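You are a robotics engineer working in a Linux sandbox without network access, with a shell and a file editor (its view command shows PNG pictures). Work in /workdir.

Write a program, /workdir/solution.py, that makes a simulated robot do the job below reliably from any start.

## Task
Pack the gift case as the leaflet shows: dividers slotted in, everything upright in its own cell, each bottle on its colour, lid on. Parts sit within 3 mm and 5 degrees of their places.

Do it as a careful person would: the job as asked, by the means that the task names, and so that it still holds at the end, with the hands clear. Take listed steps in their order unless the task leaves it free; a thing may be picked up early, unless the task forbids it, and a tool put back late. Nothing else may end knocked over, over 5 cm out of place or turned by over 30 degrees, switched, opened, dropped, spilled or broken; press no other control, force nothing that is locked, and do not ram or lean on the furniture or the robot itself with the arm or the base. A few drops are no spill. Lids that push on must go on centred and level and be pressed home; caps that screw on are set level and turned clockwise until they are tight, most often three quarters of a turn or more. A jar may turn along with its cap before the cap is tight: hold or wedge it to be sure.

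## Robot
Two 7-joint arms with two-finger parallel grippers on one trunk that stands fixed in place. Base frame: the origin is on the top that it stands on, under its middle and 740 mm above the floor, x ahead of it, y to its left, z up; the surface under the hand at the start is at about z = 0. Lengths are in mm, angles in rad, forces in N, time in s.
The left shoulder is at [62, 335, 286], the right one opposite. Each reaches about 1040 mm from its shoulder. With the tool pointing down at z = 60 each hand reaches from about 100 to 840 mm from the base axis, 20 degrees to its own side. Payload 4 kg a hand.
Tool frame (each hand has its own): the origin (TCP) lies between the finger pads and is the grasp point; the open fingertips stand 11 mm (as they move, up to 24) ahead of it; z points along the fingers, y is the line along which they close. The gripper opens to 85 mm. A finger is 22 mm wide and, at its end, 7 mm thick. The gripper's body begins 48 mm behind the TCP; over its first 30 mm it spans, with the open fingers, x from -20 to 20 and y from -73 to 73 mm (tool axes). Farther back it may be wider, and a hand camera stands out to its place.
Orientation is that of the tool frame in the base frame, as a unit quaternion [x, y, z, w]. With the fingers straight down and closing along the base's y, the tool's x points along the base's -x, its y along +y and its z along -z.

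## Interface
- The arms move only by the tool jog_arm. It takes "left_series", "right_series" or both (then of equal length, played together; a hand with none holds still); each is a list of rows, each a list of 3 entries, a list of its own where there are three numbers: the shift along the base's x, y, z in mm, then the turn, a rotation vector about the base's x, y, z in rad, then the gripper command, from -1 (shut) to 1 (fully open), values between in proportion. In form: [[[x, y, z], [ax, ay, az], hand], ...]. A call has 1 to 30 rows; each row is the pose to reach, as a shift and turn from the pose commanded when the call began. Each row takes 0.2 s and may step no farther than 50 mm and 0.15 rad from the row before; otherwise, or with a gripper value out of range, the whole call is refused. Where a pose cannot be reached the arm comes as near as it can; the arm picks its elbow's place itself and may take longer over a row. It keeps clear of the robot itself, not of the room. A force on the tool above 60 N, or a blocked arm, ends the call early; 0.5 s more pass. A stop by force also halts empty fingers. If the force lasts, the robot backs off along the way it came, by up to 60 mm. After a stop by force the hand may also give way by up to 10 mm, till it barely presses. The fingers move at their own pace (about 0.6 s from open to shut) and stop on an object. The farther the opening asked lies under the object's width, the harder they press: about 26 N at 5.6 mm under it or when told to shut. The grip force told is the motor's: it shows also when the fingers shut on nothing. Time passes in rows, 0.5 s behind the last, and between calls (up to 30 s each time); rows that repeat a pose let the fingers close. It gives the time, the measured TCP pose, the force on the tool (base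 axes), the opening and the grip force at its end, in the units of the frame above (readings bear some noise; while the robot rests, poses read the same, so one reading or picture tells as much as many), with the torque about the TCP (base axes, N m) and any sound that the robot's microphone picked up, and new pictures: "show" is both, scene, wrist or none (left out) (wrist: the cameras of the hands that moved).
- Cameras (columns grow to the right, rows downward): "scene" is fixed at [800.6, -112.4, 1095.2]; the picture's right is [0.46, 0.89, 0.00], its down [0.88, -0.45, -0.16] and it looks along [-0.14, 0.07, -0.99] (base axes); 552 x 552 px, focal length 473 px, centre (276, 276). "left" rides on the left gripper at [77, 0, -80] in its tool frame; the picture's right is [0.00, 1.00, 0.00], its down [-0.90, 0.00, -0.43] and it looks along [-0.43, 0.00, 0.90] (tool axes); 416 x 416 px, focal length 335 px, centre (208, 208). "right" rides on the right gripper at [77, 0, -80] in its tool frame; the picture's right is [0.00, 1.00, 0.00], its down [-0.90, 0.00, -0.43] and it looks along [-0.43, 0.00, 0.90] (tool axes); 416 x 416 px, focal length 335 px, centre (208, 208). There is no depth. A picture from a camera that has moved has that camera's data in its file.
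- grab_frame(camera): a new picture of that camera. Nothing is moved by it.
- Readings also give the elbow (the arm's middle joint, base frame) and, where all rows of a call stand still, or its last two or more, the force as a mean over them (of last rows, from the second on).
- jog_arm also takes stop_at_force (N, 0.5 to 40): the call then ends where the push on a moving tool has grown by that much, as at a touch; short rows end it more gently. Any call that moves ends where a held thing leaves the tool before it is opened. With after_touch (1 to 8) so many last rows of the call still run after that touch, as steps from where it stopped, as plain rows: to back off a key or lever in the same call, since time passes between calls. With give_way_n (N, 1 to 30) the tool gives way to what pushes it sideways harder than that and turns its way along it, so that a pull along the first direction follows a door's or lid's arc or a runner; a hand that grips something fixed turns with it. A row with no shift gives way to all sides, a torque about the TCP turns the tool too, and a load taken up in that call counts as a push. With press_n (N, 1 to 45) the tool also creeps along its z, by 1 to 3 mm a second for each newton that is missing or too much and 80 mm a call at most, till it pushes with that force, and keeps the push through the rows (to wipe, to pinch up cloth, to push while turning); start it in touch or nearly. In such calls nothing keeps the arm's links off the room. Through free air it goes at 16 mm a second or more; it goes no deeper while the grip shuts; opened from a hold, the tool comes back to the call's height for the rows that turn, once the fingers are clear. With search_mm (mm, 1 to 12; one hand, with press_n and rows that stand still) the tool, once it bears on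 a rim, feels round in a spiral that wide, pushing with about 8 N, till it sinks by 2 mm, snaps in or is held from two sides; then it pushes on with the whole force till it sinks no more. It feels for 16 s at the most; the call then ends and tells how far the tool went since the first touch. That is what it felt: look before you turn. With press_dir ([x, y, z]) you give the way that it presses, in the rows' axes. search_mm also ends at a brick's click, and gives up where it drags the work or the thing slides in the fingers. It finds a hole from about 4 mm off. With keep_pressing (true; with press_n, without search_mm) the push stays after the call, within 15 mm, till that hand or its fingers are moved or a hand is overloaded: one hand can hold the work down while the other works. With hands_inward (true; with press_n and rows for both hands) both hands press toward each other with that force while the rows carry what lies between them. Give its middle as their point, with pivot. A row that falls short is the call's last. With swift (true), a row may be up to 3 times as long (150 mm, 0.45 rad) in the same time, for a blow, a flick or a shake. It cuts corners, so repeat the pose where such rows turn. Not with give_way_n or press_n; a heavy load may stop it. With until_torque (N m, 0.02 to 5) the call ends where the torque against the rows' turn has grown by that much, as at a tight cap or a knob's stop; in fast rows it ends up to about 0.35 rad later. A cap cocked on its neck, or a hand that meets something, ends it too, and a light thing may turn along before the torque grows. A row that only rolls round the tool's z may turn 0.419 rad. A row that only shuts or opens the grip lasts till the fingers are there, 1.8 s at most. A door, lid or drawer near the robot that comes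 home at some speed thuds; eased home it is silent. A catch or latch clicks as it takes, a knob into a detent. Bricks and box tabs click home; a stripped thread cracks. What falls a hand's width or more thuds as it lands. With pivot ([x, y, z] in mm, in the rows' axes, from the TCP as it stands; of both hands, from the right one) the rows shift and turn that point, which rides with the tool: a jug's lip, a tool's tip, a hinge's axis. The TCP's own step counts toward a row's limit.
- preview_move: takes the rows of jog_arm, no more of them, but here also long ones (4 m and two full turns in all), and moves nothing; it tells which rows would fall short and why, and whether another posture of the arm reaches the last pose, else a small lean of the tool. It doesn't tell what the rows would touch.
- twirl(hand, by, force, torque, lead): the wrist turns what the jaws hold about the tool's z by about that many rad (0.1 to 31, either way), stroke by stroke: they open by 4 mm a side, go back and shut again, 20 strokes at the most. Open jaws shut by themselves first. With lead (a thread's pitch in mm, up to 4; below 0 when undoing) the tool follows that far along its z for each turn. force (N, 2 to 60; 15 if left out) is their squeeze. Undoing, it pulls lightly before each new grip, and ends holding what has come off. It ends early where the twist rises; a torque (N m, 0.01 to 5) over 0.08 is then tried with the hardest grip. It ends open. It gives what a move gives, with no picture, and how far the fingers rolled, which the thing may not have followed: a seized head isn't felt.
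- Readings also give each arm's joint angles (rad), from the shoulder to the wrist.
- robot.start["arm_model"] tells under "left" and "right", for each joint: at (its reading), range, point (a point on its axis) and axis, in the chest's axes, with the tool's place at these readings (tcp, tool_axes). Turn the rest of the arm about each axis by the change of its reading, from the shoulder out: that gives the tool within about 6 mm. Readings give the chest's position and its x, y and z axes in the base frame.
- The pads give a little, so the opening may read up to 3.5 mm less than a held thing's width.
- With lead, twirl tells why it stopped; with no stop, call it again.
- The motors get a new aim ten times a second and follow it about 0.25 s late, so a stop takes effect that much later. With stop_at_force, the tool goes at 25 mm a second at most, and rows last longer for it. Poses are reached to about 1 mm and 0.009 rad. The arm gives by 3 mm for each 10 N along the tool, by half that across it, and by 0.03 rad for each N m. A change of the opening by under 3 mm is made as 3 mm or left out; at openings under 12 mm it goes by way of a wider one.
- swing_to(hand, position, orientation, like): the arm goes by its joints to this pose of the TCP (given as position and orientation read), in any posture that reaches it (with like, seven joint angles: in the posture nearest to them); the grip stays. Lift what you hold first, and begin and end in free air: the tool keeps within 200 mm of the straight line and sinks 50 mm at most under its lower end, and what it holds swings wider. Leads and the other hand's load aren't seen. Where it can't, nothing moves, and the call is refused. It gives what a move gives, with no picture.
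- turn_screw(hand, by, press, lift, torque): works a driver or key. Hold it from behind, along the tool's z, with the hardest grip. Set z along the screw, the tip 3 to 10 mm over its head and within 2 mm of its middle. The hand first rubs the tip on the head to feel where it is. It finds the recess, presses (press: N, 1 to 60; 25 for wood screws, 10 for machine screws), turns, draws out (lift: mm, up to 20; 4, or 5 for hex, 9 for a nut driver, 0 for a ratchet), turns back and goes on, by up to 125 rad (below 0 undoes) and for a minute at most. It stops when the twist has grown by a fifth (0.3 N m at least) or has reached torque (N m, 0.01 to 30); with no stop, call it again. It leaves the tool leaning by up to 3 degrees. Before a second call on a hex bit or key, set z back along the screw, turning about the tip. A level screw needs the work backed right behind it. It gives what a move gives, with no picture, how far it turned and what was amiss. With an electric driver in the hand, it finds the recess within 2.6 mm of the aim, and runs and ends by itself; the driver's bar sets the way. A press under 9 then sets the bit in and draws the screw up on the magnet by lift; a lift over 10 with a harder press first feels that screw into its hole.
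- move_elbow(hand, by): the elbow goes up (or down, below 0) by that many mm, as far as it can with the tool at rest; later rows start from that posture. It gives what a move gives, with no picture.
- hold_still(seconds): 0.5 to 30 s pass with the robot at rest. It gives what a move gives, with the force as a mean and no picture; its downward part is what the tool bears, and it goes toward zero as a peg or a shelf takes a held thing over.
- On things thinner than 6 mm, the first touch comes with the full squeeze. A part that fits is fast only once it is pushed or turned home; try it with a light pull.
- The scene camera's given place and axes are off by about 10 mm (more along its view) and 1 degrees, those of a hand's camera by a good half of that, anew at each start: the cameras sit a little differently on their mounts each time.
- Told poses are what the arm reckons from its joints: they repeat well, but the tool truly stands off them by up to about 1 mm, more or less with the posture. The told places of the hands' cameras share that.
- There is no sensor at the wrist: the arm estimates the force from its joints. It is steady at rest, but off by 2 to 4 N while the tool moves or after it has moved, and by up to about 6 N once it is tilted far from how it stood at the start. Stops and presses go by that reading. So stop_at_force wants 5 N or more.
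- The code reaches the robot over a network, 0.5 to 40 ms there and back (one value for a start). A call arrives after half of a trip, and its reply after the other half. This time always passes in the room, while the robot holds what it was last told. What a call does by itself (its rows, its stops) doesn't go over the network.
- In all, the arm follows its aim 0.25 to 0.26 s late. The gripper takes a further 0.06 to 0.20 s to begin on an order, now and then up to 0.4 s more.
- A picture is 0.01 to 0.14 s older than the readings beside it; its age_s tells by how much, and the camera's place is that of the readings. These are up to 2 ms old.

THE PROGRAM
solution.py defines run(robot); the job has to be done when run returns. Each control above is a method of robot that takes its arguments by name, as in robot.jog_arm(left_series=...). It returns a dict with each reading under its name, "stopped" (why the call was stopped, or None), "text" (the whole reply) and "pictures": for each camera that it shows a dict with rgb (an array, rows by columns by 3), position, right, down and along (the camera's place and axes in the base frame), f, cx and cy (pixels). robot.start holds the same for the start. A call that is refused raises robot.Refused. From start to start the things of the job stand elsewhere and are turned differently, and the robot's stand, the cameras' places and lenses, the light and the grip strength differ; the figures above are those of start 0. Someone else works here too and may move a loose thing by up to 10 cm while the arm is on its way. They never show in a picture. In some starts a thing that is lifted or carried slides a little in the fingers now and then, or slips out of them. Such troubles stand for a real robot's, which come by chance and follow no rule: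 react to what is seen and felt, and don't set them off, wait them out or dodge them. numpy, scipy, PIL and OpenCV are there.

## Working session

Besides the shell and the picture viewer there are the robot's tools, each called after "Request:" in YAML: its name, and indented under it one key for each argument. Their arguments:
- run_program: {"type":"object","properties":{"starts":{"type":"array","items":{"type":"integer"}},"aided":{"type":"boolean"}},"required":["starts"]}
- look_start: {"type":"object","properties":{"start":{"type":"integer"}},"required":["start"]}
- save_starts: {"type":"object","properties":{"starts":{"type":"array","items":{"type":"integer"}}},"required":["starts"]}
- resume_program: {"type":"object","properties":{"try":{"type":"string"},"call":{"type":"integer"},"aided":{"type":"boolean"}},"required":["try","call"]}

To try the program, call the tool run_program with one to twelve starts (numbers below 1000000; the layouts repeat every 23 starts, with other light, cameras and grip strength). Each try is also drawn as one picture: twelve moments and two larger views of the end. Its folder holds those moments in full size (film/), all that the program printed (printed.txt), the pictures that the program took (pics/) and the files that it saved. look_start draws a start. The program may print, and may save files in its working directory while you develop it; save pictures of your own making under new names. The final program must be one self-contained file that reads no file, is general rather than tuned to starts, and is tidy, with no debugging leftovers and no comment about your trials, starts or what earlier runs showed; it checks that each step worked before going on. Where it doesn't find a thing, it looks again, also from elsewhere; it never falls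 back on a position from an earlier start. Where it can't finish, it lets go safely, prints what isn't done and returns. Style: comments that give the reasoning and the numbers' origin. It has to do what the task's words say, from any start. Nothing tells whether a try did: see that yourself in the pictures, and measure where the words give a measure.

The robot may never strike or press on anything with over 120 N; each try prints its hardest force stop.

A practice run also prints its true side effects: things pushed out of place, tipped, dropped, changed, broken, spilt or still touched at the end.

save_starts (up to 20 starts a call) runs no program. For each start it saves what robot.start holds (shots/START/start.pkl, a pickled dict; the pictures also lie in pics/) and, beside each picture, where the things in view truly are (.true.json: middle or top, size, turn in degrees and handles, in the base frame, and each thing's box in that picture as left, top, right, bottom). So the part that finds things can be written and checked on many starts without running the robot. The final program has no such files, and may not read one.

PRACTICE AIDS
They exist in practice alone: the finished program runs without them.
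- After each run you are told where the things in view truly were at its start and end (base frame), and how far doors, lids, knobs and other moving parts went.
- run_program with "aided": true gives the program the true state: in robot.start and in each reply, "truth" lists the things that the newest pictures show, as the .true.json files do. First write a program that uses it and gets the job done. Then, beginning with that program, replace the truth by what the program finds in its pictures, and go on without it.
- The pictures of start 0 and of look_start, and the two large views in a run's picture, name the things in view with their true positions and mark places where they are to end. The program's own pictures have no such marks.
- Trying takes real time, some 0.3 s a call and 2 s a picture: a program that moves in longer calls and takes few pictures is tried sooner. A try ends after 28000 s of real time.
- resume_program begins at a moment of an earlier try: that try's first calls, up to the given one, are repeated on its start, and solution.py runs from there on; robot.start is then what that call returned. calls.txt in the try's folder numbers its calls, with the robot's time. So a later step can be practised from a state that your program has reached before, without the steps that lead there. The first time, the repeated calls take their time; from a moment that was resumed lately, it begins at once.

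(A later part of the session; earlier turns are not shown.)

```bash
cd /workdir; cat src/40_hand*
```

```text
# ------------------------------------------------------------------------------------------
# The arms
# ------------------------------------------------------------------------------------------

POINTING_DOWN = pose(turn=np.diag([-1.0, 1.0, -1.0]))
CAMERA_TILT = 0.446    # between the line of sight and the fingers
WRIST_BACK = 310       # from the TCP to the wrist's centre, by the arm model
WRIST_REACH = 722      # from the shoulder to the wrist: 735 stretched out, less a margin
STANDOFF = 25.0        # from how far the fingers approach a fallen part along their own axis
HEADINGS = (-0.25, 5.0)  # the wrist joint's range as a yaw of the left hand; mirrored for the right


def tool_pose(place, yaw, lean=0.0):
    """The fingers pointing down. At yaw 0 the camera is on the robot's side and looks away from
    it; a positive lean tips the line of sight toward the vertical."""
    return upright(*place, yaw) @ pose(turn=(0, lean, 0)) @ POINTING_DOWN


@lru_cache
def gripper(width, opening):
    """Points all over the room that a hand takes up while it shuts on a width, in the tool frame:
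    fingers 22 wide and 7 to 12.5 thick, knuckles, body and camera."""
    back, across, along = np.meshgrid(np.arange(0, 140, 4), np.linspace(0, 1, 6), np.linspace(-1, 1, 7))
    inner = np.interp(back, (68, 72), (width / 2, 0))
    outer = np.interp(back, (0, 6, 38, 45, 58, 94, 120), [*opening / 2 + np.array([7, 12.5, 12.5, 31, 31]), 68, 45])
    half = np.c_[(along * np.interp(back, (38, 45, 94, 120), (11, 14, 20, 45))).ravel(),
                 (inner + across * (outer - inner)).ravel(), fingertip(width) - back.ravel()]
    camera = np.mgrid[55:101:5, -25:26:5, -105:-59:15].reshape(3, -1).T
    return np.vstack([half, half * (1, -1, 1), camera])


def clear_of_leaflet(tool):
    """Whether camera and knuckles stay 25 mm in front of the leaflet, which stands at x = 330 at
    the most and leans back by 0.6 mm a mm."""
    x, _, z = carry(tool, [(100, 0, -80), (0, 75, -60), (0, -75, -60)]).T
    return (x > 330 - 0.6 * z + 25).all()


def pinched(held):
    """A pose in the tool frame, squared to the pads. They are flat and centre what they hold, so
    it can only slide and pivot between them."""
    y, z = np.array([0, np.sign(held[1, 1]), 0]), unit(held[:3, 2] * (1, 0, 1))
    return pose(place_of(held) * (1, 0, 1), np.c_[np.cross(y, z), y, z])


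class Hand:
    """One arm. Moves are planned from the measured pose, so errors never add up."""

    def __init__(self, robot, side, readings):
        self.robot, self.side, self.readings = robot, side, readings
        self.sign = 1 if side == "left" else -1
        self.shoulder = np.array([62.0, self.sign * 335.0, 286.0])
        self.mount, self.offset = NOMINAL_MOUNT, np.zeros(3)  # the camera's and the arm's calibration
        self.opening = 85.0
        self.wide = None  # while it grips: the opening that it came with
        self.held = None  # the pose of what it holds, in the tool frame

    def reading(self, name):
        return np.array(self.readings[f"{self.side}_{name}"], float)

    @property
    def tool(self):
        return pose(self.reading("position") + self.offset, Rotation.from_quat(self.reading("orientation")).as_matrix())

    @property
    def empty(self):
        """The fingers meet each other, or nothing: the motor idles at under 1 N."""
        return self.reading("width") < 1 or self.reading("grip_force") < 2

    def heading(self, frame):
        """A tool pose's yaw, unwrapped so that its cut lies in the wrist's dead angle."""
        quaternion = Rotation.from_matrix((frame @ POINTING_DOWN)[:3, :3]).as_quat()
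        middle = self.sign * np.mean(HEADINGS)
        return middle + wrap(2 * np.arctan2(quaternion[2], quaternion[3]) - middle)

    def stretch(self, frame):
        return np.linalg.norm(carry(frame, (0, 0, -WRIST_BACK)) - self.shoulder)

    def reaches(self, *frames):
        return all(self.stretch(frame) <= WRIST_REACH
                   and HEADINGS[0] <= self.sign * self.heading(frame) <= HEADINGS[1] for frame in frames)

    def room(self, tool, points, obstacles):
        """How near the hand's points come to any obstacle on the way down to a pose; below 0 also
        where it cannot get there, leans by over 1 rad, or does more than brush the mat."""
        above = backed(tool, STANDOFF)
        if (tilt_of(tool) < np.pi - 1 or carry(tool, points)[:, 2].min() < MAT - 2.5 or not clear_of_leaflet(tool)
                or not self.reaches(tool, above, raised(above, 125))):
            return -1.0
        path = np.vstack([carry(frame, points) for frame in (tool, above, raised(above, 25))])
        return clearance(path, [solid for solid in obstacles if solid.distance(place_of(tool)[None]) < 200])

    def aimed(self, target, distance, yaw, slant, row=0.1):
        """The tool pose whose camera looks at a point from `slant` off the vertical. The point
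        lies `row` rad above the picture's centre, since the fingers fill the lower corners."""
        frame = tool_pose((0, 0, 0), yaw, CAMERA_TILT - slant - row)
        sight = np.array([np.cos(yaw) * np.sin(slant), np.sin(yaw) * np.sin(slant), -np.cos(slant)])
        frame[:3, 3] = target - distance * sight - place_of(frame @ self.mount)
        return frame

    def call(self, control, **arguments):
        try:
            reply = getattr(self.robot, control)(**arguments)
        except self.robot.Refused as refusal:
            raise Trouble(f"the {self.side} arm refused a move: {refusal}") from refusal
        self.readings.update(reply)
        return reply

    def send(self, rows, **options):
        """Plays rows of (shift, turn) and gives the reply."""
        grip = self.opening / 42.5 - 1
        series = [[[float(v) for v in shift], [float(v) for v in turn], grip] for shift, turn in rows]
        reply = self.call("jog_arm", **{self.side + "_series": series}, **options)
        if self.held is not None and (self.empty or "left the tool" in (reply["stopped"] or "")):
            self.held = None
            raise Trouble("it slipped out of the fingers")
        return reply

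    def move(self, goal, step=45.0):
        """Goes straight to a pose through free air, starting and ending gently."""
        start = self.tool
        yaws = np.array([self.heading(start), self.heading(goal)])
        tilts = np.array([turn_between(tool_pose((0, 0, 0), yaw), frame)
                          for yaw, frame in zip(yaws, (start, goal))])
        places = np.array([place_of(start), place_of(goal)])
        angle = abs(yaws[1] - yaws[0]) + np.linalg.norm(tilts[1] - tilts[0])
        # A cosine ramp peaks at pi / 2 of its mean speed; a row may turn 0.15 rad at most.
        count = int(np.pi / 2 * max(np.linalg.norm(places[1] - places[0]) / step, angle / 0.14)) + 1
        path = []
        for share in (1 - np.cos(np.pi * np.arange(1, count + 1) / count)) / 2:
            mix = np.array([1 - share, share])
            path.append(pose(mix @ places, mix @ tilts) @ tool_pose((0, 0, 0), mix @ yaws))
        for first in range(0, count, 22):  # 22 rows stay under half a turn
            part = path[first:first + 22]
            reply = self.send([(place_of(f) - place_of(start), turn_between(start, f)) for f in part])
            if reply["stopped"]:
                raise Trouble(f"the {self.side} arm was stopped: {reply['stopped']}")
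            start = part[-1]
        if np.linalg.norm(place_of(self.tool) - places[1]) > 12:
            raise Trouble(f"the {self.side} arm cannot reach {np.round(places[1])}")

    def nudge(self, shift, turn=(0, 0, 0), step=4.0, touch=None):
        """A slow move from the commanded pose; true if it ended at a push of `touch` newtons."""
        count = min(30, int(max(np.linalg.norm(shift) / step, np.linalg.norm(turn) / 0.05)) + 1)
        rows = [(np.multiply(shift, k / count), np.multiply(turn, k / count)) for k in range(1, count + 1)]
        return bool(self.send(rows, **({"stop_at_force": touch} if touch else {}))["stopped"])

    def lower(self, goal, step=4.0, touch=6):
        """Goes slowly to a pose close by, feeling for obstacles; true if it met one."""
        return self.nudge(place_of(goal) - place_of(self.tool), step=step, touch=touch)

    def rise(self, height, step=25.0):
        if self.tool[2, 3] < height - 2:
            self.move(raised(self.tool, height - self.tool[2, 3]), step)

    def settle(self, held, goal, tolerance):
        """Brings a frame that rides with the tool to a goal, more finely than single moves can.

        The arm makes no step under about 1 mm or 0.009 rad, but reads its pose far better. So each
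        correction is made by way of a small detour, until a reading is good.
        """
        for _ in range(6):
            now = self.tool @ held
            shift, turn = place_of(goal) - place_of(now), turn_between(now, goal)
            LOG("     settle", shift, turn * 1e3)
            turn[abs(turn) < (0.007, 0.007, 0.004)] = 0
            if not turn.any() and np.hypot(*shift[:2]) < tolerance and abs(shift[2]) < 1.5:
                break
            shift -= np.cross(turn, place_of(now) - place_of(self.tool))
            shift[abs(shift) < (tolerance / 2, tolerance / 2, 0.7)] = 0
            # Under 1 mm, much of the error is the last move's chance, which the next won't repeat.
            shift -= np.clip(0.5 * shift, -0.3, 0.3)
            detour = shift - np.sign(shift) * (2, 2, 0) + UP, turn - 0.02 * np.sign(turn)
            self.send([detour, detour, (shift, turn)])

    def set_opening(self, opening):
        self.opening, self.held, self.wide = float(opening), None, None
        self.send([((0, 0, 0), (0, 0, 0))] * 3)

    def grasp(self, part, width):
        """Shuts the fingers on a part. The width that they come to shows whether it is there."""
        opening = self.opening
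        self.set_opening(max(width - part.pinch, 0))
        if self.empty or not -3.5 <= self.reading("width") - width <= 1.5:  # the pads give by 3.5 at most
            self.set_opening(opening)
            raise Missing(part)
        self.held, self.wide = inverse(self.tool) @ part.frame, opening

    def release(self):
        if self.wide:
            self.set_opening(self.wide)

    def look(self):
        """A picture is up to 0.14 s older than the readings, so it is taken after a pause."""
        return View(self, self.send([((0, 0, 0), (0, 0, 0))], show="wrist"))

    def resting_pose(self):
        """Out of the other arm's way, and well above the leaflet (275 mm high)."""
        return tool_pose((450, self.sign * 430, 340), self.sign * np.pi / 2)

    def rest(self):
        if np.linalg.norm(place_of(self.tool) - place_of(self.resting_pose())) > 5:
            self.rise(230)
            self.move(self.resting_pose())

    def unwind(self):
        """Swings to the resting pose in the elbow-up posture that HEADINGS holds for."""
        goal = self.resting_pose()
        posture = (-0.6, 0.45, -0.7, 1.4, 0.3, 1.5, 1.4)  # both arms read alike in mirrored postures
        swing = dict(hand=self.side, position=place_of(goal).tolist(), like=list(posture),
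                     orientation=Rotation.from_matrix(goal[:3, :3]).as_quat().tolist())
        try:
            self.call("swing_to", **swing)
        except Trouble:  # from nearer by, the swing is shorter
            self.move(pose(place_of(goal), self.tool[:3, :3]))
            self.call("swing_to", **swing)
```

```bash
cd /workdir; sed -n 1,280p src/50_job*
```

```text
# ------------------------------------------------------------------------------------------
# The job
# ------------------------------------------------------------------------------------------

CARRY = 125.0     # a carried part's foot clears everything; the tallest, a packed bottle, is at 108
CLEAR = 120.0     # and so do empty fingertips
LOOK = 175.0      # the TCP's height for looking and for travel with empty fingers
HOVER = 6.0       # the gap under a part while it is lined up
SPARE = 10.0      # by how much the fingers open wider than a fallen part
STROKE = 15.0     # how far an item is rolled at a time; its top then passes under the 22 mm fingertips
# Where a part is aimed, try by try, in case its measured pose is off by a little.
AIMS = [(0, 0), (0, 0), (0.7, 0), (-0.7, 0), (0, 0.7), (0, -0.7)]
OBSERVER = np.radians(50)  # the bearing from the case to the watching camera, and its slant
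BESIDE = pose(turn=(0, -np.pi / 2, 0))  # a frame at a lying item's foot: x toward its top, z up


class Job:
    def __init__(self, robot):
        readings = dict(robot.start)
        self.left, self.right = self.hands = [Hand(robot, side, readings) for side in ("left", "right")]
        self.bench = Bench()
        self.scans = 0

    def other(self, hand):
        return self.left if hand is self.right else self.right

    def run(self):
        for hand in self.hands:
            hand.unwind()
            hand.set_opening(85)
        self.calibrate()
        *contents, lid = self.bench.parts
        for _ in range(3):
            for part in contents:
                self.pack(part)
            if self.inspect_contents():
                return self.pack(lid)
        raise Trouble("the contents do not stay in their places")

    # -- Looking round ---------------------------------------------------------------------

    def scan(self, hand):
        """Pictures of a hand's half of the table from straight above, each time from new places."""
        aside = 25 * (self.scans // 2 % 3)
        self.scans += 1
        hand.rest()
        views, rows = [], (520, 380, 240, 100, -40)
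        for x, y in [(440, y) for y in rows] + [(580, y) for y in rows[::-1]]:
            hand.move(hand.aimed((x - aside / 2, hand.sign * (y + aside), 100), 330, hand.sign * np.pi / 2, 0, 0))
            views.append(hand.look())
        hand.rest()
        return views

    def calibrate(self):
        """Calibrates both hand cameras on the case, seen from all four sides, and finds the parts."""
        for _ in range(3):
            views = self.scan(self.left) + self.scan(self.right)
            self.bench.case.frame = self.bench.spot_case(views, np.arange(0, np.pi, 0.03))
            cases = [self.bench.calibrate(hand, self.circle(hand), [view for view in views if view.hand is hand])
                     for hand in self.hands]
            if all(case is not None for case in cases):
                # The arms may disagree by over 2 mm on where the case is, so both are shifted to their mean.
                middle = np.mean([place_of(case) for case in cases], 0)
                for hand, case in zip(self.hands, cases):
                    hand.offset = middle - place_of(case)
                self.bench.case.frame = upright(*middle, yaw_of(cases[0]))
                return self.bench.find_lost(views, EdgeMaps(views, 1.2))
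        raise Missing(self.bench.case)

    def circle(self, hand, target=None):
        """Close pictures from four sides, of the case unless another point is given."""
        target = carry(self.bench.case.frame, FLOOR * UP) if target is None else target
        views = []
        for quarter in range(4):
            goal = hand.aimed(target, 290, hand.sign * quarter * np.pi / 2, 0.36)
            if hand.reaches(goal):
                hand.move(goal)
                views.append(hand.look())
        hand.rest()
        return views

    def survey(self, part):
        """Looks for a part all over the table, and checks the case and the other parts meanwhile."""
        bench = self.bench
        self.right.rest()
        views = self.scan(self.left) + self.scan(self.right)
        maps = EdgeMaps(views, 1.2)
        if part.frame is None:
            bench.check_seat(part, views)  # it may have slipped into its seat
        if not bench.find_case(views, maps):
            return
        for other in bench.loose():
            if other.fallen or (other.frame is not None and not bench.refit(other, views)):
                other.frame, other.fallen = None, False
        bench.find_lost(views, maps)
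        dropped = [other for other in bench.loose(Divider) if other.home is not None and other.frame is None]
        if dropped:
            views = views[len(views) // 2:] + self.circle(self.right, bench.rack)
        for other in dropped:
            bench.find_dropped(other, views)

    def find_case(self, hand):
        views = self.scan(hand)
        self.bench.find_case(views, EdgeMaps(views, 1.2))

    def inspect_contents(self):
        """Before the lid hides them: whether all items still stand in their places."""
        self.left.rest()
        views = self.circle(self.right)
        if not self.bench.refit(self.bench.case, views):
            self.find_case(self.right)
            views = self.circle(self.right)
        for part in self.bench.parts:
            if isinstance(part, Item):
                self.bench.check_seat(part, views)
        return not self.bench.loose(Item)

    # -- One part --------------------------------------------------------------------------

    def pack(self, part):
        """Whatever goes wrong, what is still held is set down, and the part is looked for afresh."""
        for _ in range(7):
            try:
                if not part.packed:
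                    self.attempt(part)
            except Trouble as trouble:
                print(f"Starting over with the {part.name}: {trouble}.")
                for hand in sorted(self.hands, key=lambda hand: hand.held is not None):
                    self.put_down(hand, part)
                part.frame = None
            if part.packed:
                return
        raise Trouble(f"the {part.name} could not be packed")

    def attempt(self, part):
        if not self.bench.undisturbed(part):
            self.survey(part)
        if part.packed:
            return self.revisit(part)
        if not self.bench.candidates(part):
            raise Missing(part)
        LOG("=== pack", part.name)
        if isinstance(part, Item) and part.fallen:
            self.stand_up(part)
        if self.bench.undisturbed(part):
            hand, grip, yaw = self.plan(part)
            self.take(hand, part, grip)
        elif self.retrieve(part):
            hand, yaw = self.right, self.seat_yaws(part)[0]
        else:
            return self.make_room(part)
        self.deliver(hand, part, yaw)
        self.make_sure(hand, part)

    def seat_yaws(self, part):
        """The yaws with which a hand may bring a part. Between an item's neighbours there is most room
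        along the diagonals. Otherwise the holding hand's camera keeps away from the watching hand."""
        if isinstance(part, Item):
            return yaw_of(self.bench.case.frame) + np.pi / 4 + np.arange(4) * np.pi / 2
        return [yaw for yaw in yaw_of(self.bench.seat(part)) + np.array([0, np.pi]) if np.cos(yaw - OBSERVER) > 0]

    def plan(self, part):
        """Chooses the hand, its grip (the tool's pose in the part's frame) and its yaw in the case."""
        case = self.bench.case.frame
        seat = self.bench.seat(part)
        neighbours = np.array([place_of(self.bench.seat(other) if other.packed else other.frame)[:2] for other in self.bench.parts
                               if other is not part and isinstance(other, Item) and other.frame is not None])
        options = []
        if isinstance(part, Item):
            grips = [(hand, yaw, lean) for hand in self.hands for lean in (0, -0.1, 0.1, -0.2, 0.2)
                     for yaw in np.arange(24) * np.pi / 12]
        else:  # dividers and lid stand on the right
            grips = [(self.right, yaw, 0) for yaw in (0, np.pi)]
        for hand, yaw, lean in grips:
            grip = tool_pose(part.grip, yaw, lean)
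            at_part = part.frame @ grip
            if not (hand.reaches(at_part, raised(at_part, CARRY - MAT)) and clear_of_leaflet(at_part)):
                continue
            crowding = 0
            if len(neighbours):
                tips = carry(at_part, [(x, side * (part.opening / 2 + 12.5), 0) for x in (-11, 0, 11) for side in SIDES])
                gap = np.linalg.norm(tips[:, None, :2] - neighbours, axis=2).min() - 14
                crowding = max(0, 20 - gap) / 3
            for seat_yaw in self.seat_yaws(part):
                at_case = tool_pose(place_of(seat) + part.grip + (CARRY - seat[2, 3]) * UP, seat_yaw, lean)
                if hand.reaches(at_case):
                    turn = abs(hand.heading(at_case) - hand.heading(at_part))
                    stretch = max(hand.stretch(at_part), hand.stretch(at_case))
                    awkward = abs(hand.sign * hand.heading(at_part) - np.pi / 2)
                    # The camera sees most of the case from above its middle.
                    aside = np.linalg.norm((place_of(at_case @ hand.mount) - place_of(case))[:2])
                    cost = crowding + 20 * abs(lean) + 0.3 * (turn + awkward) + stretch / 100 + aside / 50
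                    options.append((cost, hand, grip, seat_yaw))
        if not options:
            raise Trouble(f"the {part.name} is out of reach")
        return min(options, key=lambda option: option[0])[1:]

    def take(self, hand, part, grip):
        """Looks at the part twice on the way down, grips it and lifts it straight up."""
        self.other(hand).rest()
        hand.rise(LOOK)
        hand.opening = part.opening
        # A long part needs distance to fit in the picture, and a divider shows its length only from aside.
        first = part.frame @ grip
        first[:3, 3] = first[0, 3] - 45 * isinstance(part, Divider), first[1, 3], LOOK + part.half[0]
        hand.move(first)
        views = []
        for gap in (part.depth + 12, 0):
            views.append(hand.look())
            if not self.bench.refit(part, views, judged=np.s_[-1:], proof=0.5):
                raise Missing(part)
            goal = raised(part.frame @ grip, gap)
            if gap:
                hand.move(raised(goal, max(CLEAR + fingertip(0) - goal[2, 3], 0)))
            else:
                hand.settle(np.eye(4), raised(goal, hand.tool[2, 3] - goal[2, 3]), 1.0)
            if hand.lower(goal):
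                raise Missing(part)
        part.frame = part.facing(part.frame, hand.heading(hand.tool))
        hand.grasp(part, part.width)
        hand.rise(hand.tool[2, 3] + CARRY - part.frame[2, 3])

    def put_down(self, hand, part):
        """Sets a part down at its pose, if the hand still holds it, and withdraws. One that had
        fallen is laid on whatever is under it."""
        if hand.held is not None and part.fallen:
            hand.lower(raised(hand.tool, MAT - hand.tool[2, 3]))
        elif hand.held is not None:
            hand.rise(hand.tool[2, 3] + CARRY - (hand.tool @ hand.held)[2, 3])
            self.other(hand).rest()
            hand.held = pinched(hand.held)
            hand.move(raised(part.frame, CARRY - part.frame[2, 3]) @ inverse(hand.held))
            for aside in AIMS:  # a divider may have to be offered to its holder several times
                above = part.frame @ pose((*aside, 25))
                hand.lower(above @ inverse(hand.held))
                hand.settle(hand.held, above, 0.3)
                hand.nudge(-26 * UP, step=1.5, touch=6)
                if (hand.tool @ hand.held)[2, 3] < part.frame[2, 3] + 6:
                    break
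        hand.release()
        hand.nudge(-30 * hand.tool[:3, 2], step=10)
        hand.rise(LOOK)

    def seat(self, part, yaw, height=0, aside=(0, 0)):
        """A part's pose above its seat, for a hand that comes at a given yaw."""
        return part.facing(self.bench.seat(part) @ pose((*aside, height)), yaw)

    def watch(self, hand, part):
        """Aims a hand's camera at a part's seat; from farther to the left where the arm is too short."""
        target = np.r_[place_of(self.bench.seat(part))[:2], part.height + 25]
        goals = [hand.aimed(target, 310, OBSERVER + aside + np.pi, OBSERVER) for aside in np.arange(0, 0.6, 0.1)]
        hand.opening = 85
        hand.move(next(filter(hand.reaches, goals), goals[-1]))

    def views_of(self, hand, part):
        """Dividers and the lid hide their own ends from the hand's camera, so the other hand watches."""
        return [hand.look()] if isinstance(part, Item) else [hand.look(), self.other(hand).look()]

    def measure(self, hand, part):
        """Measures how the part is held; gives its foot's place over the seat, and its tilt."""
        frame = self.bench.sight(part, hand.tool @ pinched(hand.held), self.views_of(hand, part), (0, -4, -8))
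        hand.held = inverse(hand.tool) @ frame
        foot, tilt = self.bench.misplacement(part, frame)
        LOG("   foot", foot, "tilt", round(tilt * 1e3), "held", place_of(hand.held))
        return foot, tilt

    def deliver(self, hand, part, yaw):
        """Carries the held part to the case and leaves it in its seat."""
        other, height = self.other(hand), CARRY - MAT - part.seat[2, 3]
        for _ in range(3):
            hand.move(self.seat(part, yaw, height) @ inverse(hand.held))
            if not isinstance(part, Item):
                self.watch(other, part)
            try:
                self.measure(hand, part)
                hand.settle(hand.held, self.seat(part, yaw, height), 1.5)
                return self.insert(hand, part, yaw)
            except Missing as trouble:
```

```bash
cd /workdir; sed -n 281,560p src/50_job*
```

```text
                if trouble.thing is not self.bench.case:
                    raise
                print(f"Looking round: {trouble}.")
                hand.rest()
                self.find_case(other)
        raise Missing(self.bench.case)

    def insert(self, hand, part, yaw):
        """Lines the part up just above the case, lowers it in and lets go once it is down."""
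        hover = part.entry + HOVER
        for aside in AIMS:
            hand.lower(self.seat(part, yaw, hover, aside) @ inverse(hand.held))
            for _ in range(3):
                hand.settle(hand.held, self.seat(part, yaw, hover, aside), part.aim)
                foot, tilt = self.measure(hand, part)
                if np.hypot(*(foot[:2] - aside)) < 1.5 * part.aim and tilt < 0.015 and foot[2] > part.entry + 1:
                    break
            # A part that catches at one end pivots in the fingers before any force shows, so the
            # first few mm are checked by eye.
            if not hand.nudge((part.entered - foot[2]) * UP, step=1.0, touch=6):
                before = tilt
                foot, tilt = self.measure(hand, part)
                if foot[2] < part.entered + 3 and tilt < before + 0.02 and np.hypot(*foot[:2]) < TOLERANCE:
                    hand.nudge((part.release - foot[2]) * UP, step=2.0, touch=part.push)
                    foot, tilt = self.bench.misplacement(part, hand.tool @ hand.held)
                    LOG("   down", foot)
                    if foot[2] < max(part.release, 0) + 6:  # it may have slid down a little meanwhile
                        return hand.release()
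            LOG("   BLOCKED")
            hand.nudge((hover + 4 - self.bench.misplacement(part, hand.tool @ hand.held)[0][2]) * UP)
            self.measure(hand, part)
        raise Trouble(f"the {part.name} does not go in")

    def make_sure(self, hand, part):
        """Looks whether a part sits in its seat. A divider or the lid is pressed home if it stands high."""
        above = raised(hand.tool, max(LOOK - hand.tool[2, 3], 50))
        hand.move(above, 25)
        if isinstance(part, Item):
            self.bench.check_seat(part, [hand.look()])
            if not part.packed:
                self.bench.check_seat(part, self.circle(hand))
            return
        seat, felt = self.seat(part, hand.heading(above)), np.inf
        for _ in range(4):
            part.frame = self.bench.sight(part, seat, self.views_of(hand, part), (0, 5, 11, 17))
            foot, tilt = self.bench.misplacement(part, part.frame)
            LOG("   seated", foot, "tilt", round(tilt * 1e3))
            part.packed = np.hypot(*foot[:2]) < TOLERANCE and min(foot[2], felt) + tilt * part.half[0] < 2.5
            if part.packed:
                return
            hand.set_opening(0)
            top = carry(seat, (part.height + fingertip(0)) * UP)
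            hand.lower(pose(top + (foot[2] + 5) * UP))
            hand.lower(pose(top - 8 * UP), 1.0, part.push + 5)
            felt = hand.tool[2, 3] - top[2]  # touch tells the height more surely than pictures do
            hand.move(above, 25)
        raise Trouble(f"the {part.name} does not go home")

    def revisit(self, part):
        """A divider or the lid that is found in its seat may still stand high."""
        if not isinstance(part, Item):
            part.packed = False
            self.right.move(tool_pose((*place_of(self.bench.seat(part))[:2], LOOK), self.seat_yaws(part)[0]))
            self.watch(self.left, part)
            self.make_sure(self.right, part)

    # -- Parts that have slipped and fallen over -------------------------------------------

    def descend(self, hand, part, grip):
        """Brings the fingers to a fallen part. An item may have rolled, so it is looked at once more."""
        above = backed(part.frame @ grip, STANDOFF)
        hand.move(raised(above, max(LOOK - above[2, 3], 0)))
        if isinstance(part, Item) and not self.bench.refit(part, [hand.look()]):
            raise Missing(part)
        above = backed(part.frame @ grip, STANDOFF)
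        hand.lower(above)
        hand.settle(np.eye(4), above, 0.7)
        hand.lower(part.frame @ grip, step=2.0)

    def pick_up(self, hand, part, grip, width):
        hand.opening = width + SPARE
        self.descend(hand, part, grip)
        hand.grasp(part, width)
        hand.rise(hand.tool[2, 3] + CARRY - MAT)

    @staticmethod
    def pass_on(part, giver, taker, grip):
        """One hand takes a part from the other, which draws back."""
        part.frame = giver.tool @ giver.held
        goal = part.frame @ grip
        taker.opening = part.width + 2 * SPARE
        taker.move(backed(goal, 35), 25)
        if taker.lower(goal):
            raise Missing(part)
        taker.grasp(part, part.width)
        giver.release()
        giver.move(backed(giver.tool, 60), 15)

    def stand_up(self, item):
        """One hand takes a lying item by its body and turns its top to the other, which stands it
        on the mat. They meet above that spot, each leaning 45 degrees to its own side."""
        for _ in range(6):
            options = list(self.holds_on(item, item.frame))
            if options:
                break
            self.roll_aside(item)
        else:
            raise Trouble(f"there is no way at the {item.name}")
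        _, giver, spin, grip = min(options, key=lambda option: option[0])
        LOG("grip", _, len(options), giver.side, spin, place_of(grip), place_of(item.frame))
        taker = self.other(giver)
        taker.rest()
        item.frame = item.frame @ upright(0, 0, 0, spin)
        self.pick_up(giver, item, grip, item.girth)
        by_top = tool_pose(item.grip, np.pi)  # with the camera away from the giver
        spot = self.free_spot(taker, item, by_top)
        giver.move(spot @ pose((CARRY + 30) * UP, (0, np.pi / 4, 0)) @ inverse(giver.held), 25)
        self.pass_on(item, giver, taker, by_top)
        item.fallen, item.frame = False, spot
        self.put_down(taker, item)

    def holds_on(self, item, frame):
        """Yields (cost, hand, spin, grip) for every way in which a hand can get at an item that lies
        at a pose. The spin about the item's axis leans the hand away from what stands beside it."""
        obstacles, points = self.bench.obstacles(item), gripper(item.girth, item.girth + SPARE)
        for hand, spin, hold, depth, yaw in product(self.hands, (0, -0.2, 0.2, -0.4, 0.4), item.holds, (12, 7), (0, np.pi)):
            grip = BESIDE @ tool_pose((hold, 0, fingertip(item.girth) - depth), yaw)
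            tool = frame @ upright(0, 0, 0, spin) @ grip
            room = hand.room(tool, points, obstacles)
            if room > 1.5:
                yield hand.stretch(tool) / 100 + 6 * abs(spin) - min(room, 6) - depth / 3 - hold / 10, hand, spin, grip

    def roll_aside(self, item):
        """Rolls an item under the shut fingertips toward the nearest place where it can be taken."""
        obstacles = self.bench.obstacles(item)
        for distance, side in product(STROKE * np.arange(1, 6), SIDES):
            path = [(0, side * y, z) for y in np.arange(10, distance + 1, 5) for z in item.holds]
            if (clearance(carry(item.frame, path), obstacles) > item.half[0]
                    and any(self.holds_on(item, item.frame @ pose((0, side * distance, 0))))):
                break
        else:
            raise Trouble(f"there is no way at the {item.name}")
        # The fingertips go twice as far as the item, so they begin behind its top.
        grips = [BESIDE @ tool_pose((hold, -side * STROKE / 2, item.girth / 2 + 3 + fingertip(0)), yaw)
                 for hold in item.holds for yaw in (-np.pi / 2, np.pi / 2)]
        room, hand, grip = max(((min(hand.room(item.frame @ grip, gripper(0, 0), obstacles), 6), hand, grip)
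                                for hand in self.hands for grip in grips), key=lambda option: option[0])
        LOG("grip roll", distance, side, room, hand.side, place_of(item.frame))
        if room < 1:
            raise Trouble(f"there is no way at the {item.name}")
        self.other(hand).rest()
        hand.opening = 0
        self.descend(hand, item, grip)
        hand.nudge(-8 * UP, step=0.7, touch=5)
        hand.nudge(2 * side * STROKE * item.frame[:3, 1] * (1, 1, 0), step=2)
        hand.nudge(5 * UP, step=1)
        hand.opening = item.opening
        hand.rise(LOOK)
        if not self.bench.refit(item, [hand.look()], item.frame @ pose((0, side * STROKE, 0))):
            raise Missing(item)

    def free_spot(self, hand, item, grip):
        """A pose with room round it, within the hand's reach and 60 mm or more from the mat's edges."""
        x, y, _ = self.bench.rack
        spots = [upright(x + ahead, y + aside, MAT, hand.sign * np.pi / 2)
                 for ahead in range(-190, 21, 15) for aside in range(130, 600, 15)]
        spots = [spot for spot in spots if hand.reaches(raised(spot, CARRY + 30) @ grip)]
        obstacles = self.bench.obstacles(item)
        return max(spots, key=lambda spot: min(clearance(carry(spot, [10 * UP, 90 * UP]), obstacles), 60)
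                   - abs(spot[0, 3] - x + 85) / 10)

    def grips_on(self, divider):
        """Yields (cost, divider, grip, width) for every way in which the right hand can get at it:
        by its faces from the top or the foot, or by its long edges from either face."""
        obstacles, half = self.bench.obstacles(divider), divider.height / 2
        # Each way: a roll about the divider's length, the width, and the tips' height above its middle.
        ways = [(roll, divider.width, half - depth) for roll in (0, np.pi) for depth in (divider.depth, 12, 8)]
        ways += [(side * np.pi / 2 + skew, divider.height, divider.width / 2 - half * abs(skew) - depth)
                 for side in SIDES for skew in (0, -0.13, 0.13, -0.26, 0.26) for depth in (2.5, 4.5, 9)]
        # The end across from the camera stays free for the other hand.
        places = np.arange(46 - divider.half[0], divider.half[0] - 9, 4.5)
        for (roll, width, tips), yaw, along in product(ways, (0, np.pi), places):
            grip = (pose(half * UP, (roll, 0, 0)) @ upright(0, 0, 0, yaw)
                    @ tool_pose((-along, 0, tips + fingertip(width)), 0))
            tool = divider.frame @ grip
            room = self.right.room(tool, gripper(width, width + SPARE), obstacles)
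            if room > 1.5:
                tilt, skew = np.pi - tilt_of(tool), abs(wrap(roll, np.pi / 2))
                cost = tips / 4 - min(room, 6) + 3 * tilt + 6 * skew + abs(along) / 15 - 12 * (roll == 0)
                yield cost, divider, grip, width

    def retrieve(self, part):
        """Takes the divider that is easiest to get at, which frees the others, and leaves it in the
        right hand as if it came from its holder; false if there is no way at any."""
        hand = self.right
        options = [option for other in self.bench.candidates(part) for option in self.grips_on(other)]
        if not options:
            return False
        _, other, grip, width = min(options, key=lambda option: option[0])
        part.frame, part.home, other.frame, other.home = other.frame, other.home, part.frame, part.home
        other.fallen, part.fallen = part.fallen, True
        LOG("grip", _, len(options), width, place_of(grip), np.degrees(np.pi - tilt_of(part.frame @ grip)), place_of(part.frame))
        self.pick_up(hand, part, grip, width)
        if hand.held[0, 0] > 0:  # its x axis is to point away from the camera, as after any grip
            hand.held = hand.held @ upright(0, 0, 0, np.pi)
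        if grip[2, 2] > -0.9 or abs(grip[0, 3]) > 5:  # not held by the middle of its top
            self.turn_up(part)
        part.fallen, part.frame = False, part.facing(part.home, -np.pi / 2)
        return True

    def turn_up(self, part):
        """The left hand takes the divider by its free end and turns its top to the right hand, which
        takes it anew. They meet above the holders, each leaning 45 degrees to its own side."""
        left, right = self.hands
        middle, length = pose(part.height / 2 * UP), part.half[0]
        meeting = tool_pose(self.bench.rack + (-40, 40, 140 + 0.75 * length), np.pi / 2, -np.pi / 4)
        # The pose in which the divider is taken anew, with its x axis toward the left hand.
        turned = meeting @ POINTING_DOWN @ inverse(middle)
        meeting[:3, 3] -= meeting[:3, :3] @ place_of(right.held @ middle)
        right.move(meeting, 25)
        part.frame = right.tool @ right.held
        ends = [pose((length - 20 + fingertip(part.width), 0, part.height / 2), (0, np.pi / 2, 0)) @ tool_pose((0, 0, 0), yaw)
                for yaw in (0, np.pi)]
        grip = min(ends, key=lambda end: sum(abs(left.heading(frame @ end) - np.pi * 0.8) for frame in (part.frame, turned)))
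        self.pass_on(part, right, left, grip)
        left.move(turned @ inverse(left.held), 15)
        self.pass_on(part, left, right, tool_pose(part.grip, 0))
        left.rest()

    def make_room(self, part):
        """The lid may be in the way. It is set down crosswise on the bare table to the right of the mat."""
        lid, part.frame = self.bench.lid, None
        aside = upright(self.bench.rack[0] - 70, self.bench.rack[1] - 212, 0, np.pi)
        if lid.frame is None or lid.ground < MAT:
            raise Trouble(f"there is no way at the {part.name}")
        try:
            self.take(self.right, lid, self.plan(lid)[1])
            lid.frame, lid.ground = aside, 0
        finally:
            self.put_down(self.right, lid)


def run(robot):
    job = Job(robot)
    try:
        job.run()
    except Trouble as trouble:
        print(f"Stopped: {trouble}.")
    for hand in job.hands:
        try:
            hand.rest()
        except Trouble as trouble:
            print(f"Not withdrawn: {trouble}.")
    left = [part.name for part in job.bench.loose()]
    print("Not done: " + ", ".join(left) + "." if left else "The case is packed and closed.")
```

```bash
cd /workdir; ls runs/034_start8 runs/034_start8/film | head -60; grep -n -i "force\|stopp" runs/034_start8/log.txt | head -30; cat show.py; cat mk.py; cat devwrap.py; cat e13.py
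```

```text
runs/034_start8:
calls.txt
film
film.png
log.txt
pics
printed.txt
rec.pkl
solution.py
state.pkl

runs/034_start8/film:
00_0s.png
01_35s.png
02_58s.png
03_117s.png
04_195s.png
05_246s.png
06_364s.png
07_450s.png
08_685s.png
09_967s.png
10_1077s.png
11_1147s.png
102:  #72 jog l 164.9 4 [592.3, 348.8, 128.2] F [1.5, 0.2, 2.1] w 40.0 {'stop_at_force': 6} 
106:  #74 jog l 167.8 8 [592.9, 349.0, 100.7] F [-0.3, 0.9, 2.4] w 40.0 {'stop_at_force': 6} 
118:  #84 jog l 186.3 4 [529.2, 441.9, 131.8] F [-0.7, -0.4, 1.8] w 40.0 {'stop_at_force': 6} 
126:  #88 jog l 191.3 7 [529.3, 442.5, 105.0] F [-0.7, 0.3, 2.3] w 40.0 {'stop_at_force': 6} 
140:  #100 jog r 213.0 2 [664.2, -3.6, 136.0] F [-1.3, 1.5, -1.7] w 40.3 {'stop_at_force': 6} 
144:  #102 jog r 215.7 7 [664.1, -3.6, 108.1] F [-1.0, 1.3, -0.7] w 40.3 {'stop_at_force': 6} 
158:  #114 jog l 237.4 2 [606.4, 209.5, 137.2] F [-1.1, 0.9, 3.9] w 40.0 {'stop_at_force': 6} 
162:  #116 jog l 240.4 8 [606.0, 209.4, 108.9] F [-1.4, -0.4, 2.7] w 40.0 {'stop_at_force': 6} 
174:  #126 jog l 259.3 2 [529.5, 353.5, 136.9] F [2.3, -0.4, 2.0] w 40.0 {'stop_at_force': 6} 
178:  #128 jog l 262.2 8 [529.2, 352.1, 108.4] F [-1.4, -0.2, 2.0] w 40.0 {'stop_at_force': 6} 
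367:  #181 jog l 371.1 28 [657.9, 310.2, 63.0] F [-0.6, -1.5, 2.8] w 30.8 {'stop_at_force': 6} 
371:  #183 jog l 375.3 13 [653.1, 312.8, 37.8] F [0.9, 0.7, 4.1] w 30.8 {'stop_at_force': 6} 
380:  #192 jog r 404.3 9 [444.3, 141.0, 227.1] F [-3.5, -0.9, 0.1] w 48.4 {'stop_at_force': 6} 
388:  #200 jog r 427.2 24 [445.5, 206.1, 124.6] F [-0.4, 0.7, -0.8] w 28.3 {'stop_at_force': 6} 
394:  #203 jog r 433.5 18 [445.5, 206.0, 100.6] F [-1.2, 1.1, 1.5] w 28.3 {'stop_at_force': 6} 
406:  #212 jog l 456.5 30 [521.3, 460.0, 58.0] F [-1.1, 0.0, 3.5] w 43.1 {'stop_at_force': 6} 
410:  #214 jog l 460.7 13 [517.1, 460.1, 34.3] F [-1.2, -0.7, 3.2] w 43.1 {'stop_at_force': 6} 
412:  #216 jog l 463.5 8 [517.4, 460.0, 129.0] F [-0.8, -0.3, 2.3] w 30.8  stopped in row 6 (left hand): the held thing left the tool; the commanded pose is now the 
565:  #269 jog l 570.7 30 [499.8, 476.3, 86.4] F [1.8, -0.6, 3.0] w 43.7 {'stop_at_force': 6} stopped in row 25 (left hand): the force on the tool changed by as much as was asked; the 
569:  #271 jog l 572.7 3 [504.9, 486.1, 80.4] F [-0.6, 2.3, 1.9] w 43.7  stopped in row 2 (left hand): the force on the tool passed its limit at 90 N (the readings
573:  #273 jog l 574.6 3 [505.2, 482.7, 82.2] F [-0.8, 3.8, 1.2] w 43.7  stopped in row 2 (left hand): the force on the tool passed its limit at 87 N (the readings
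577:  #275 jog l 576.5 3 [507.1, 477.9, 81.0] F [0.7, -0.2, 0.0] w 43.7  stopped in row 2 (left hand): the force on the tool passed its limit at 77 N (the readings
578:  #276 jog l 577.7 26 [507.9, 477.1, 82.5] F [-1.7, 0.7, 1.8] w 43.7 {'stop_at_force': 6} stopped in row 3 (left hand): the force on the tool changed by as much as was asked; the c
733:  #331 jog l 694.9 30 [499.5, 476.8, 85.7] F [-0.6, -0.3, 3.1] w 43.7 {'stop_at_force': 6} stopped in row 25 (left hand): the force on the tool changed by as much as was asked; the 
737:  #333 jog l 696.9 3 [504.5, 485.2, 80.3] F [-1.3, 0.1, 1.2] w 43.7  stopped in row 2 (left hand): the force on the tool passed its limit at 93 N (the readings
741:  #335 jog l 698.8 3 [506.5, 482.2, 81.5] F [2.2, 0.0, 1.5] w 43.7  stopped in row 2 (left hand): the force on the tool passed its limit at 83 N (the readings
745:  #337 jog l 700.8 3 [510.8, 474.7, 83.1] F [3.6, -4.1, 3.2] w 43.7  stopped in row 2 (left hand): the force on the tool passed its limit at 92 N (the readings
746:  #338 jog l 701.9 27 [508.6, 479.9, 81.9] F [-0.2, -0.1, 3.8] w 43.7 {'stop_at_force': 6} stopped in row 3 (left hand): the force on the tool changed by as much as was asked; the c
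899:  #392 jog r 811.5 28 [666.6, -10.7, 63.9] F [0.0, 0.9, -0.8] w 48.4 {'stop_at_force': 6} 
903:  #394 jog r 815.7 13 [666.6, -10.8, 38.5] F [-0.6, 0.7, -0.9] w 48.4 {'stop_at_force': 6} 
from dev import *
run=sys.argv[1]; R,Vw,C=replay(run)
ids=[int(a) for a in sys.argv[2:]]
mont([Vw[i].rgb.astype(np.uint8) for i in ids],'v/a.png',3 if len(ids)!=4 else 2,1.3)
import glob,sys
src=''.join(open(f).read() for f in sorted(glob.glob('/workdir/src/*.py')))
for f in sys.argv[1:]: src+='\n'+open(f).read()
open('/workdir/solution.py','w').write(src.rstrip()+'\n')

# ---------------- development wrapper ----------------
import pickle as _pk, time as _tm, traceback as _tb
np.set_printoptions(precision=2,suppress=True,linewidth=220)
_LOGF=open('log.txt','w'); _REC=[]
def LOG(*a): print(*a,file=_LOGF,flush=True)
class _Rec:
    def __init__(s,r): s._r=r; s.start=r.start; s.Refused=r.Refused; s.n=0; _REC.append(('start',{},dict(r.start)))
    def __getattr__(s,name):
        f=getattr(s._r,name)
        def g(**kw):
            s.n+=1
            try: o=f(**kw)
            except Exception as e: LOG('#%d'%s.n,name,'REFUSED',e); _REC.append((name,kw,None)); raise
            _REC.append((name,kw,{k:v for k,v in o.items() if k!='text'}))
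            side=kw.get('hand') or ('left' if 'left_series' in kw else 'right')
            extra=[k+':'+str(o[k])[:60] for k in o if 'reach' in k or 'sound' in k or 'short' in k or 'heard' in k]
            if side+'_position' in o: LOG('  #%d'%s.n,name[:3],side[0],o['t'],len(kw.get(side+'_series',[])),o[side+'_position'],'F',o[side+'_force'],'w',o[side+'_width'],{k:v for k,v in kw.items() if k in('stop_at_force','show','press_n')} or '',(o['stopped'] or '')[:90],*extra)
            return o
        return g
_run=run
def run(robot):
    try: _run(_Rec(robot))
    except Exception: LOG(_tb.format_exc()); raise
    finally: _pk.dump(_REC,open('rec.pkl','wb'))

def dump(j,name):
    b=j.bench
    _pk.dump(dict(hands=[(h.mount,h.offset,h.opening) for h in j.hands],case=b.case.frame,
        parts=[(p.frame,p.home,p.packed) for p in b.parts]),open(name,'wb'))
def run(robot):
    j=Job(robot); b=j.bench; rng=np.random.default_rng()
    for hand in j.hands: hand.unwind(); hand.set_opening(85)
    j.calibrate()
    for p in b.parts:
        if isinstance(p,Item): p.home=p.frame
    items=b.parts[5:7]+list(rng.choice(b.parts[7:15],3,replace=False))
    for p in items:
        try:
            hand,grip,yaw=j.plan(p); j.take(hand,p,grip)
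            s=rng.choice((-1,1)) 
            if p.frame[0,3]>600: s=np.sign(-hand.tool[0,0])*-1
            hand.nudge((0,0,-100),step=20)
            hand.nudge((0,0,-12),s*0.6*hand.tool[:3,1],step=10)
            hand.set_opening(60); hand.rise(LOOK)
        except Trouble as t: print('T',t); hand.set_opening(60); hand.rise(LOOK)
        LOG('DROP',p.name,place_of(p.frame))
    for h in j.hands: h.rest()
    dump(j,'state.pkl'); LOG('STATE')
    for p in b.loose(Item): p.home=None
    fresh=False
    for p in items:
        for _ in range(3):
            try:
                if not fresh: j.survey(p); fresh=True
                LOG('=== stand',p.name,p.fallen,p.frame is None)
                if p.fallen: j.stand_up(p)
                break
            except Trouble as t:
                print(p.name,t); fresh=False
                for hand in sorted(j.hands, key=lambda hand: hand.held is not None): j.put_down(hand, p)
                p.frame=None
    for h in j.hands: h.rest()
    for p in items: print(p.name,p.fallen,None if p.frame is None else place_of(p.frame))
    robot.grab_frame(camera='scene')
```

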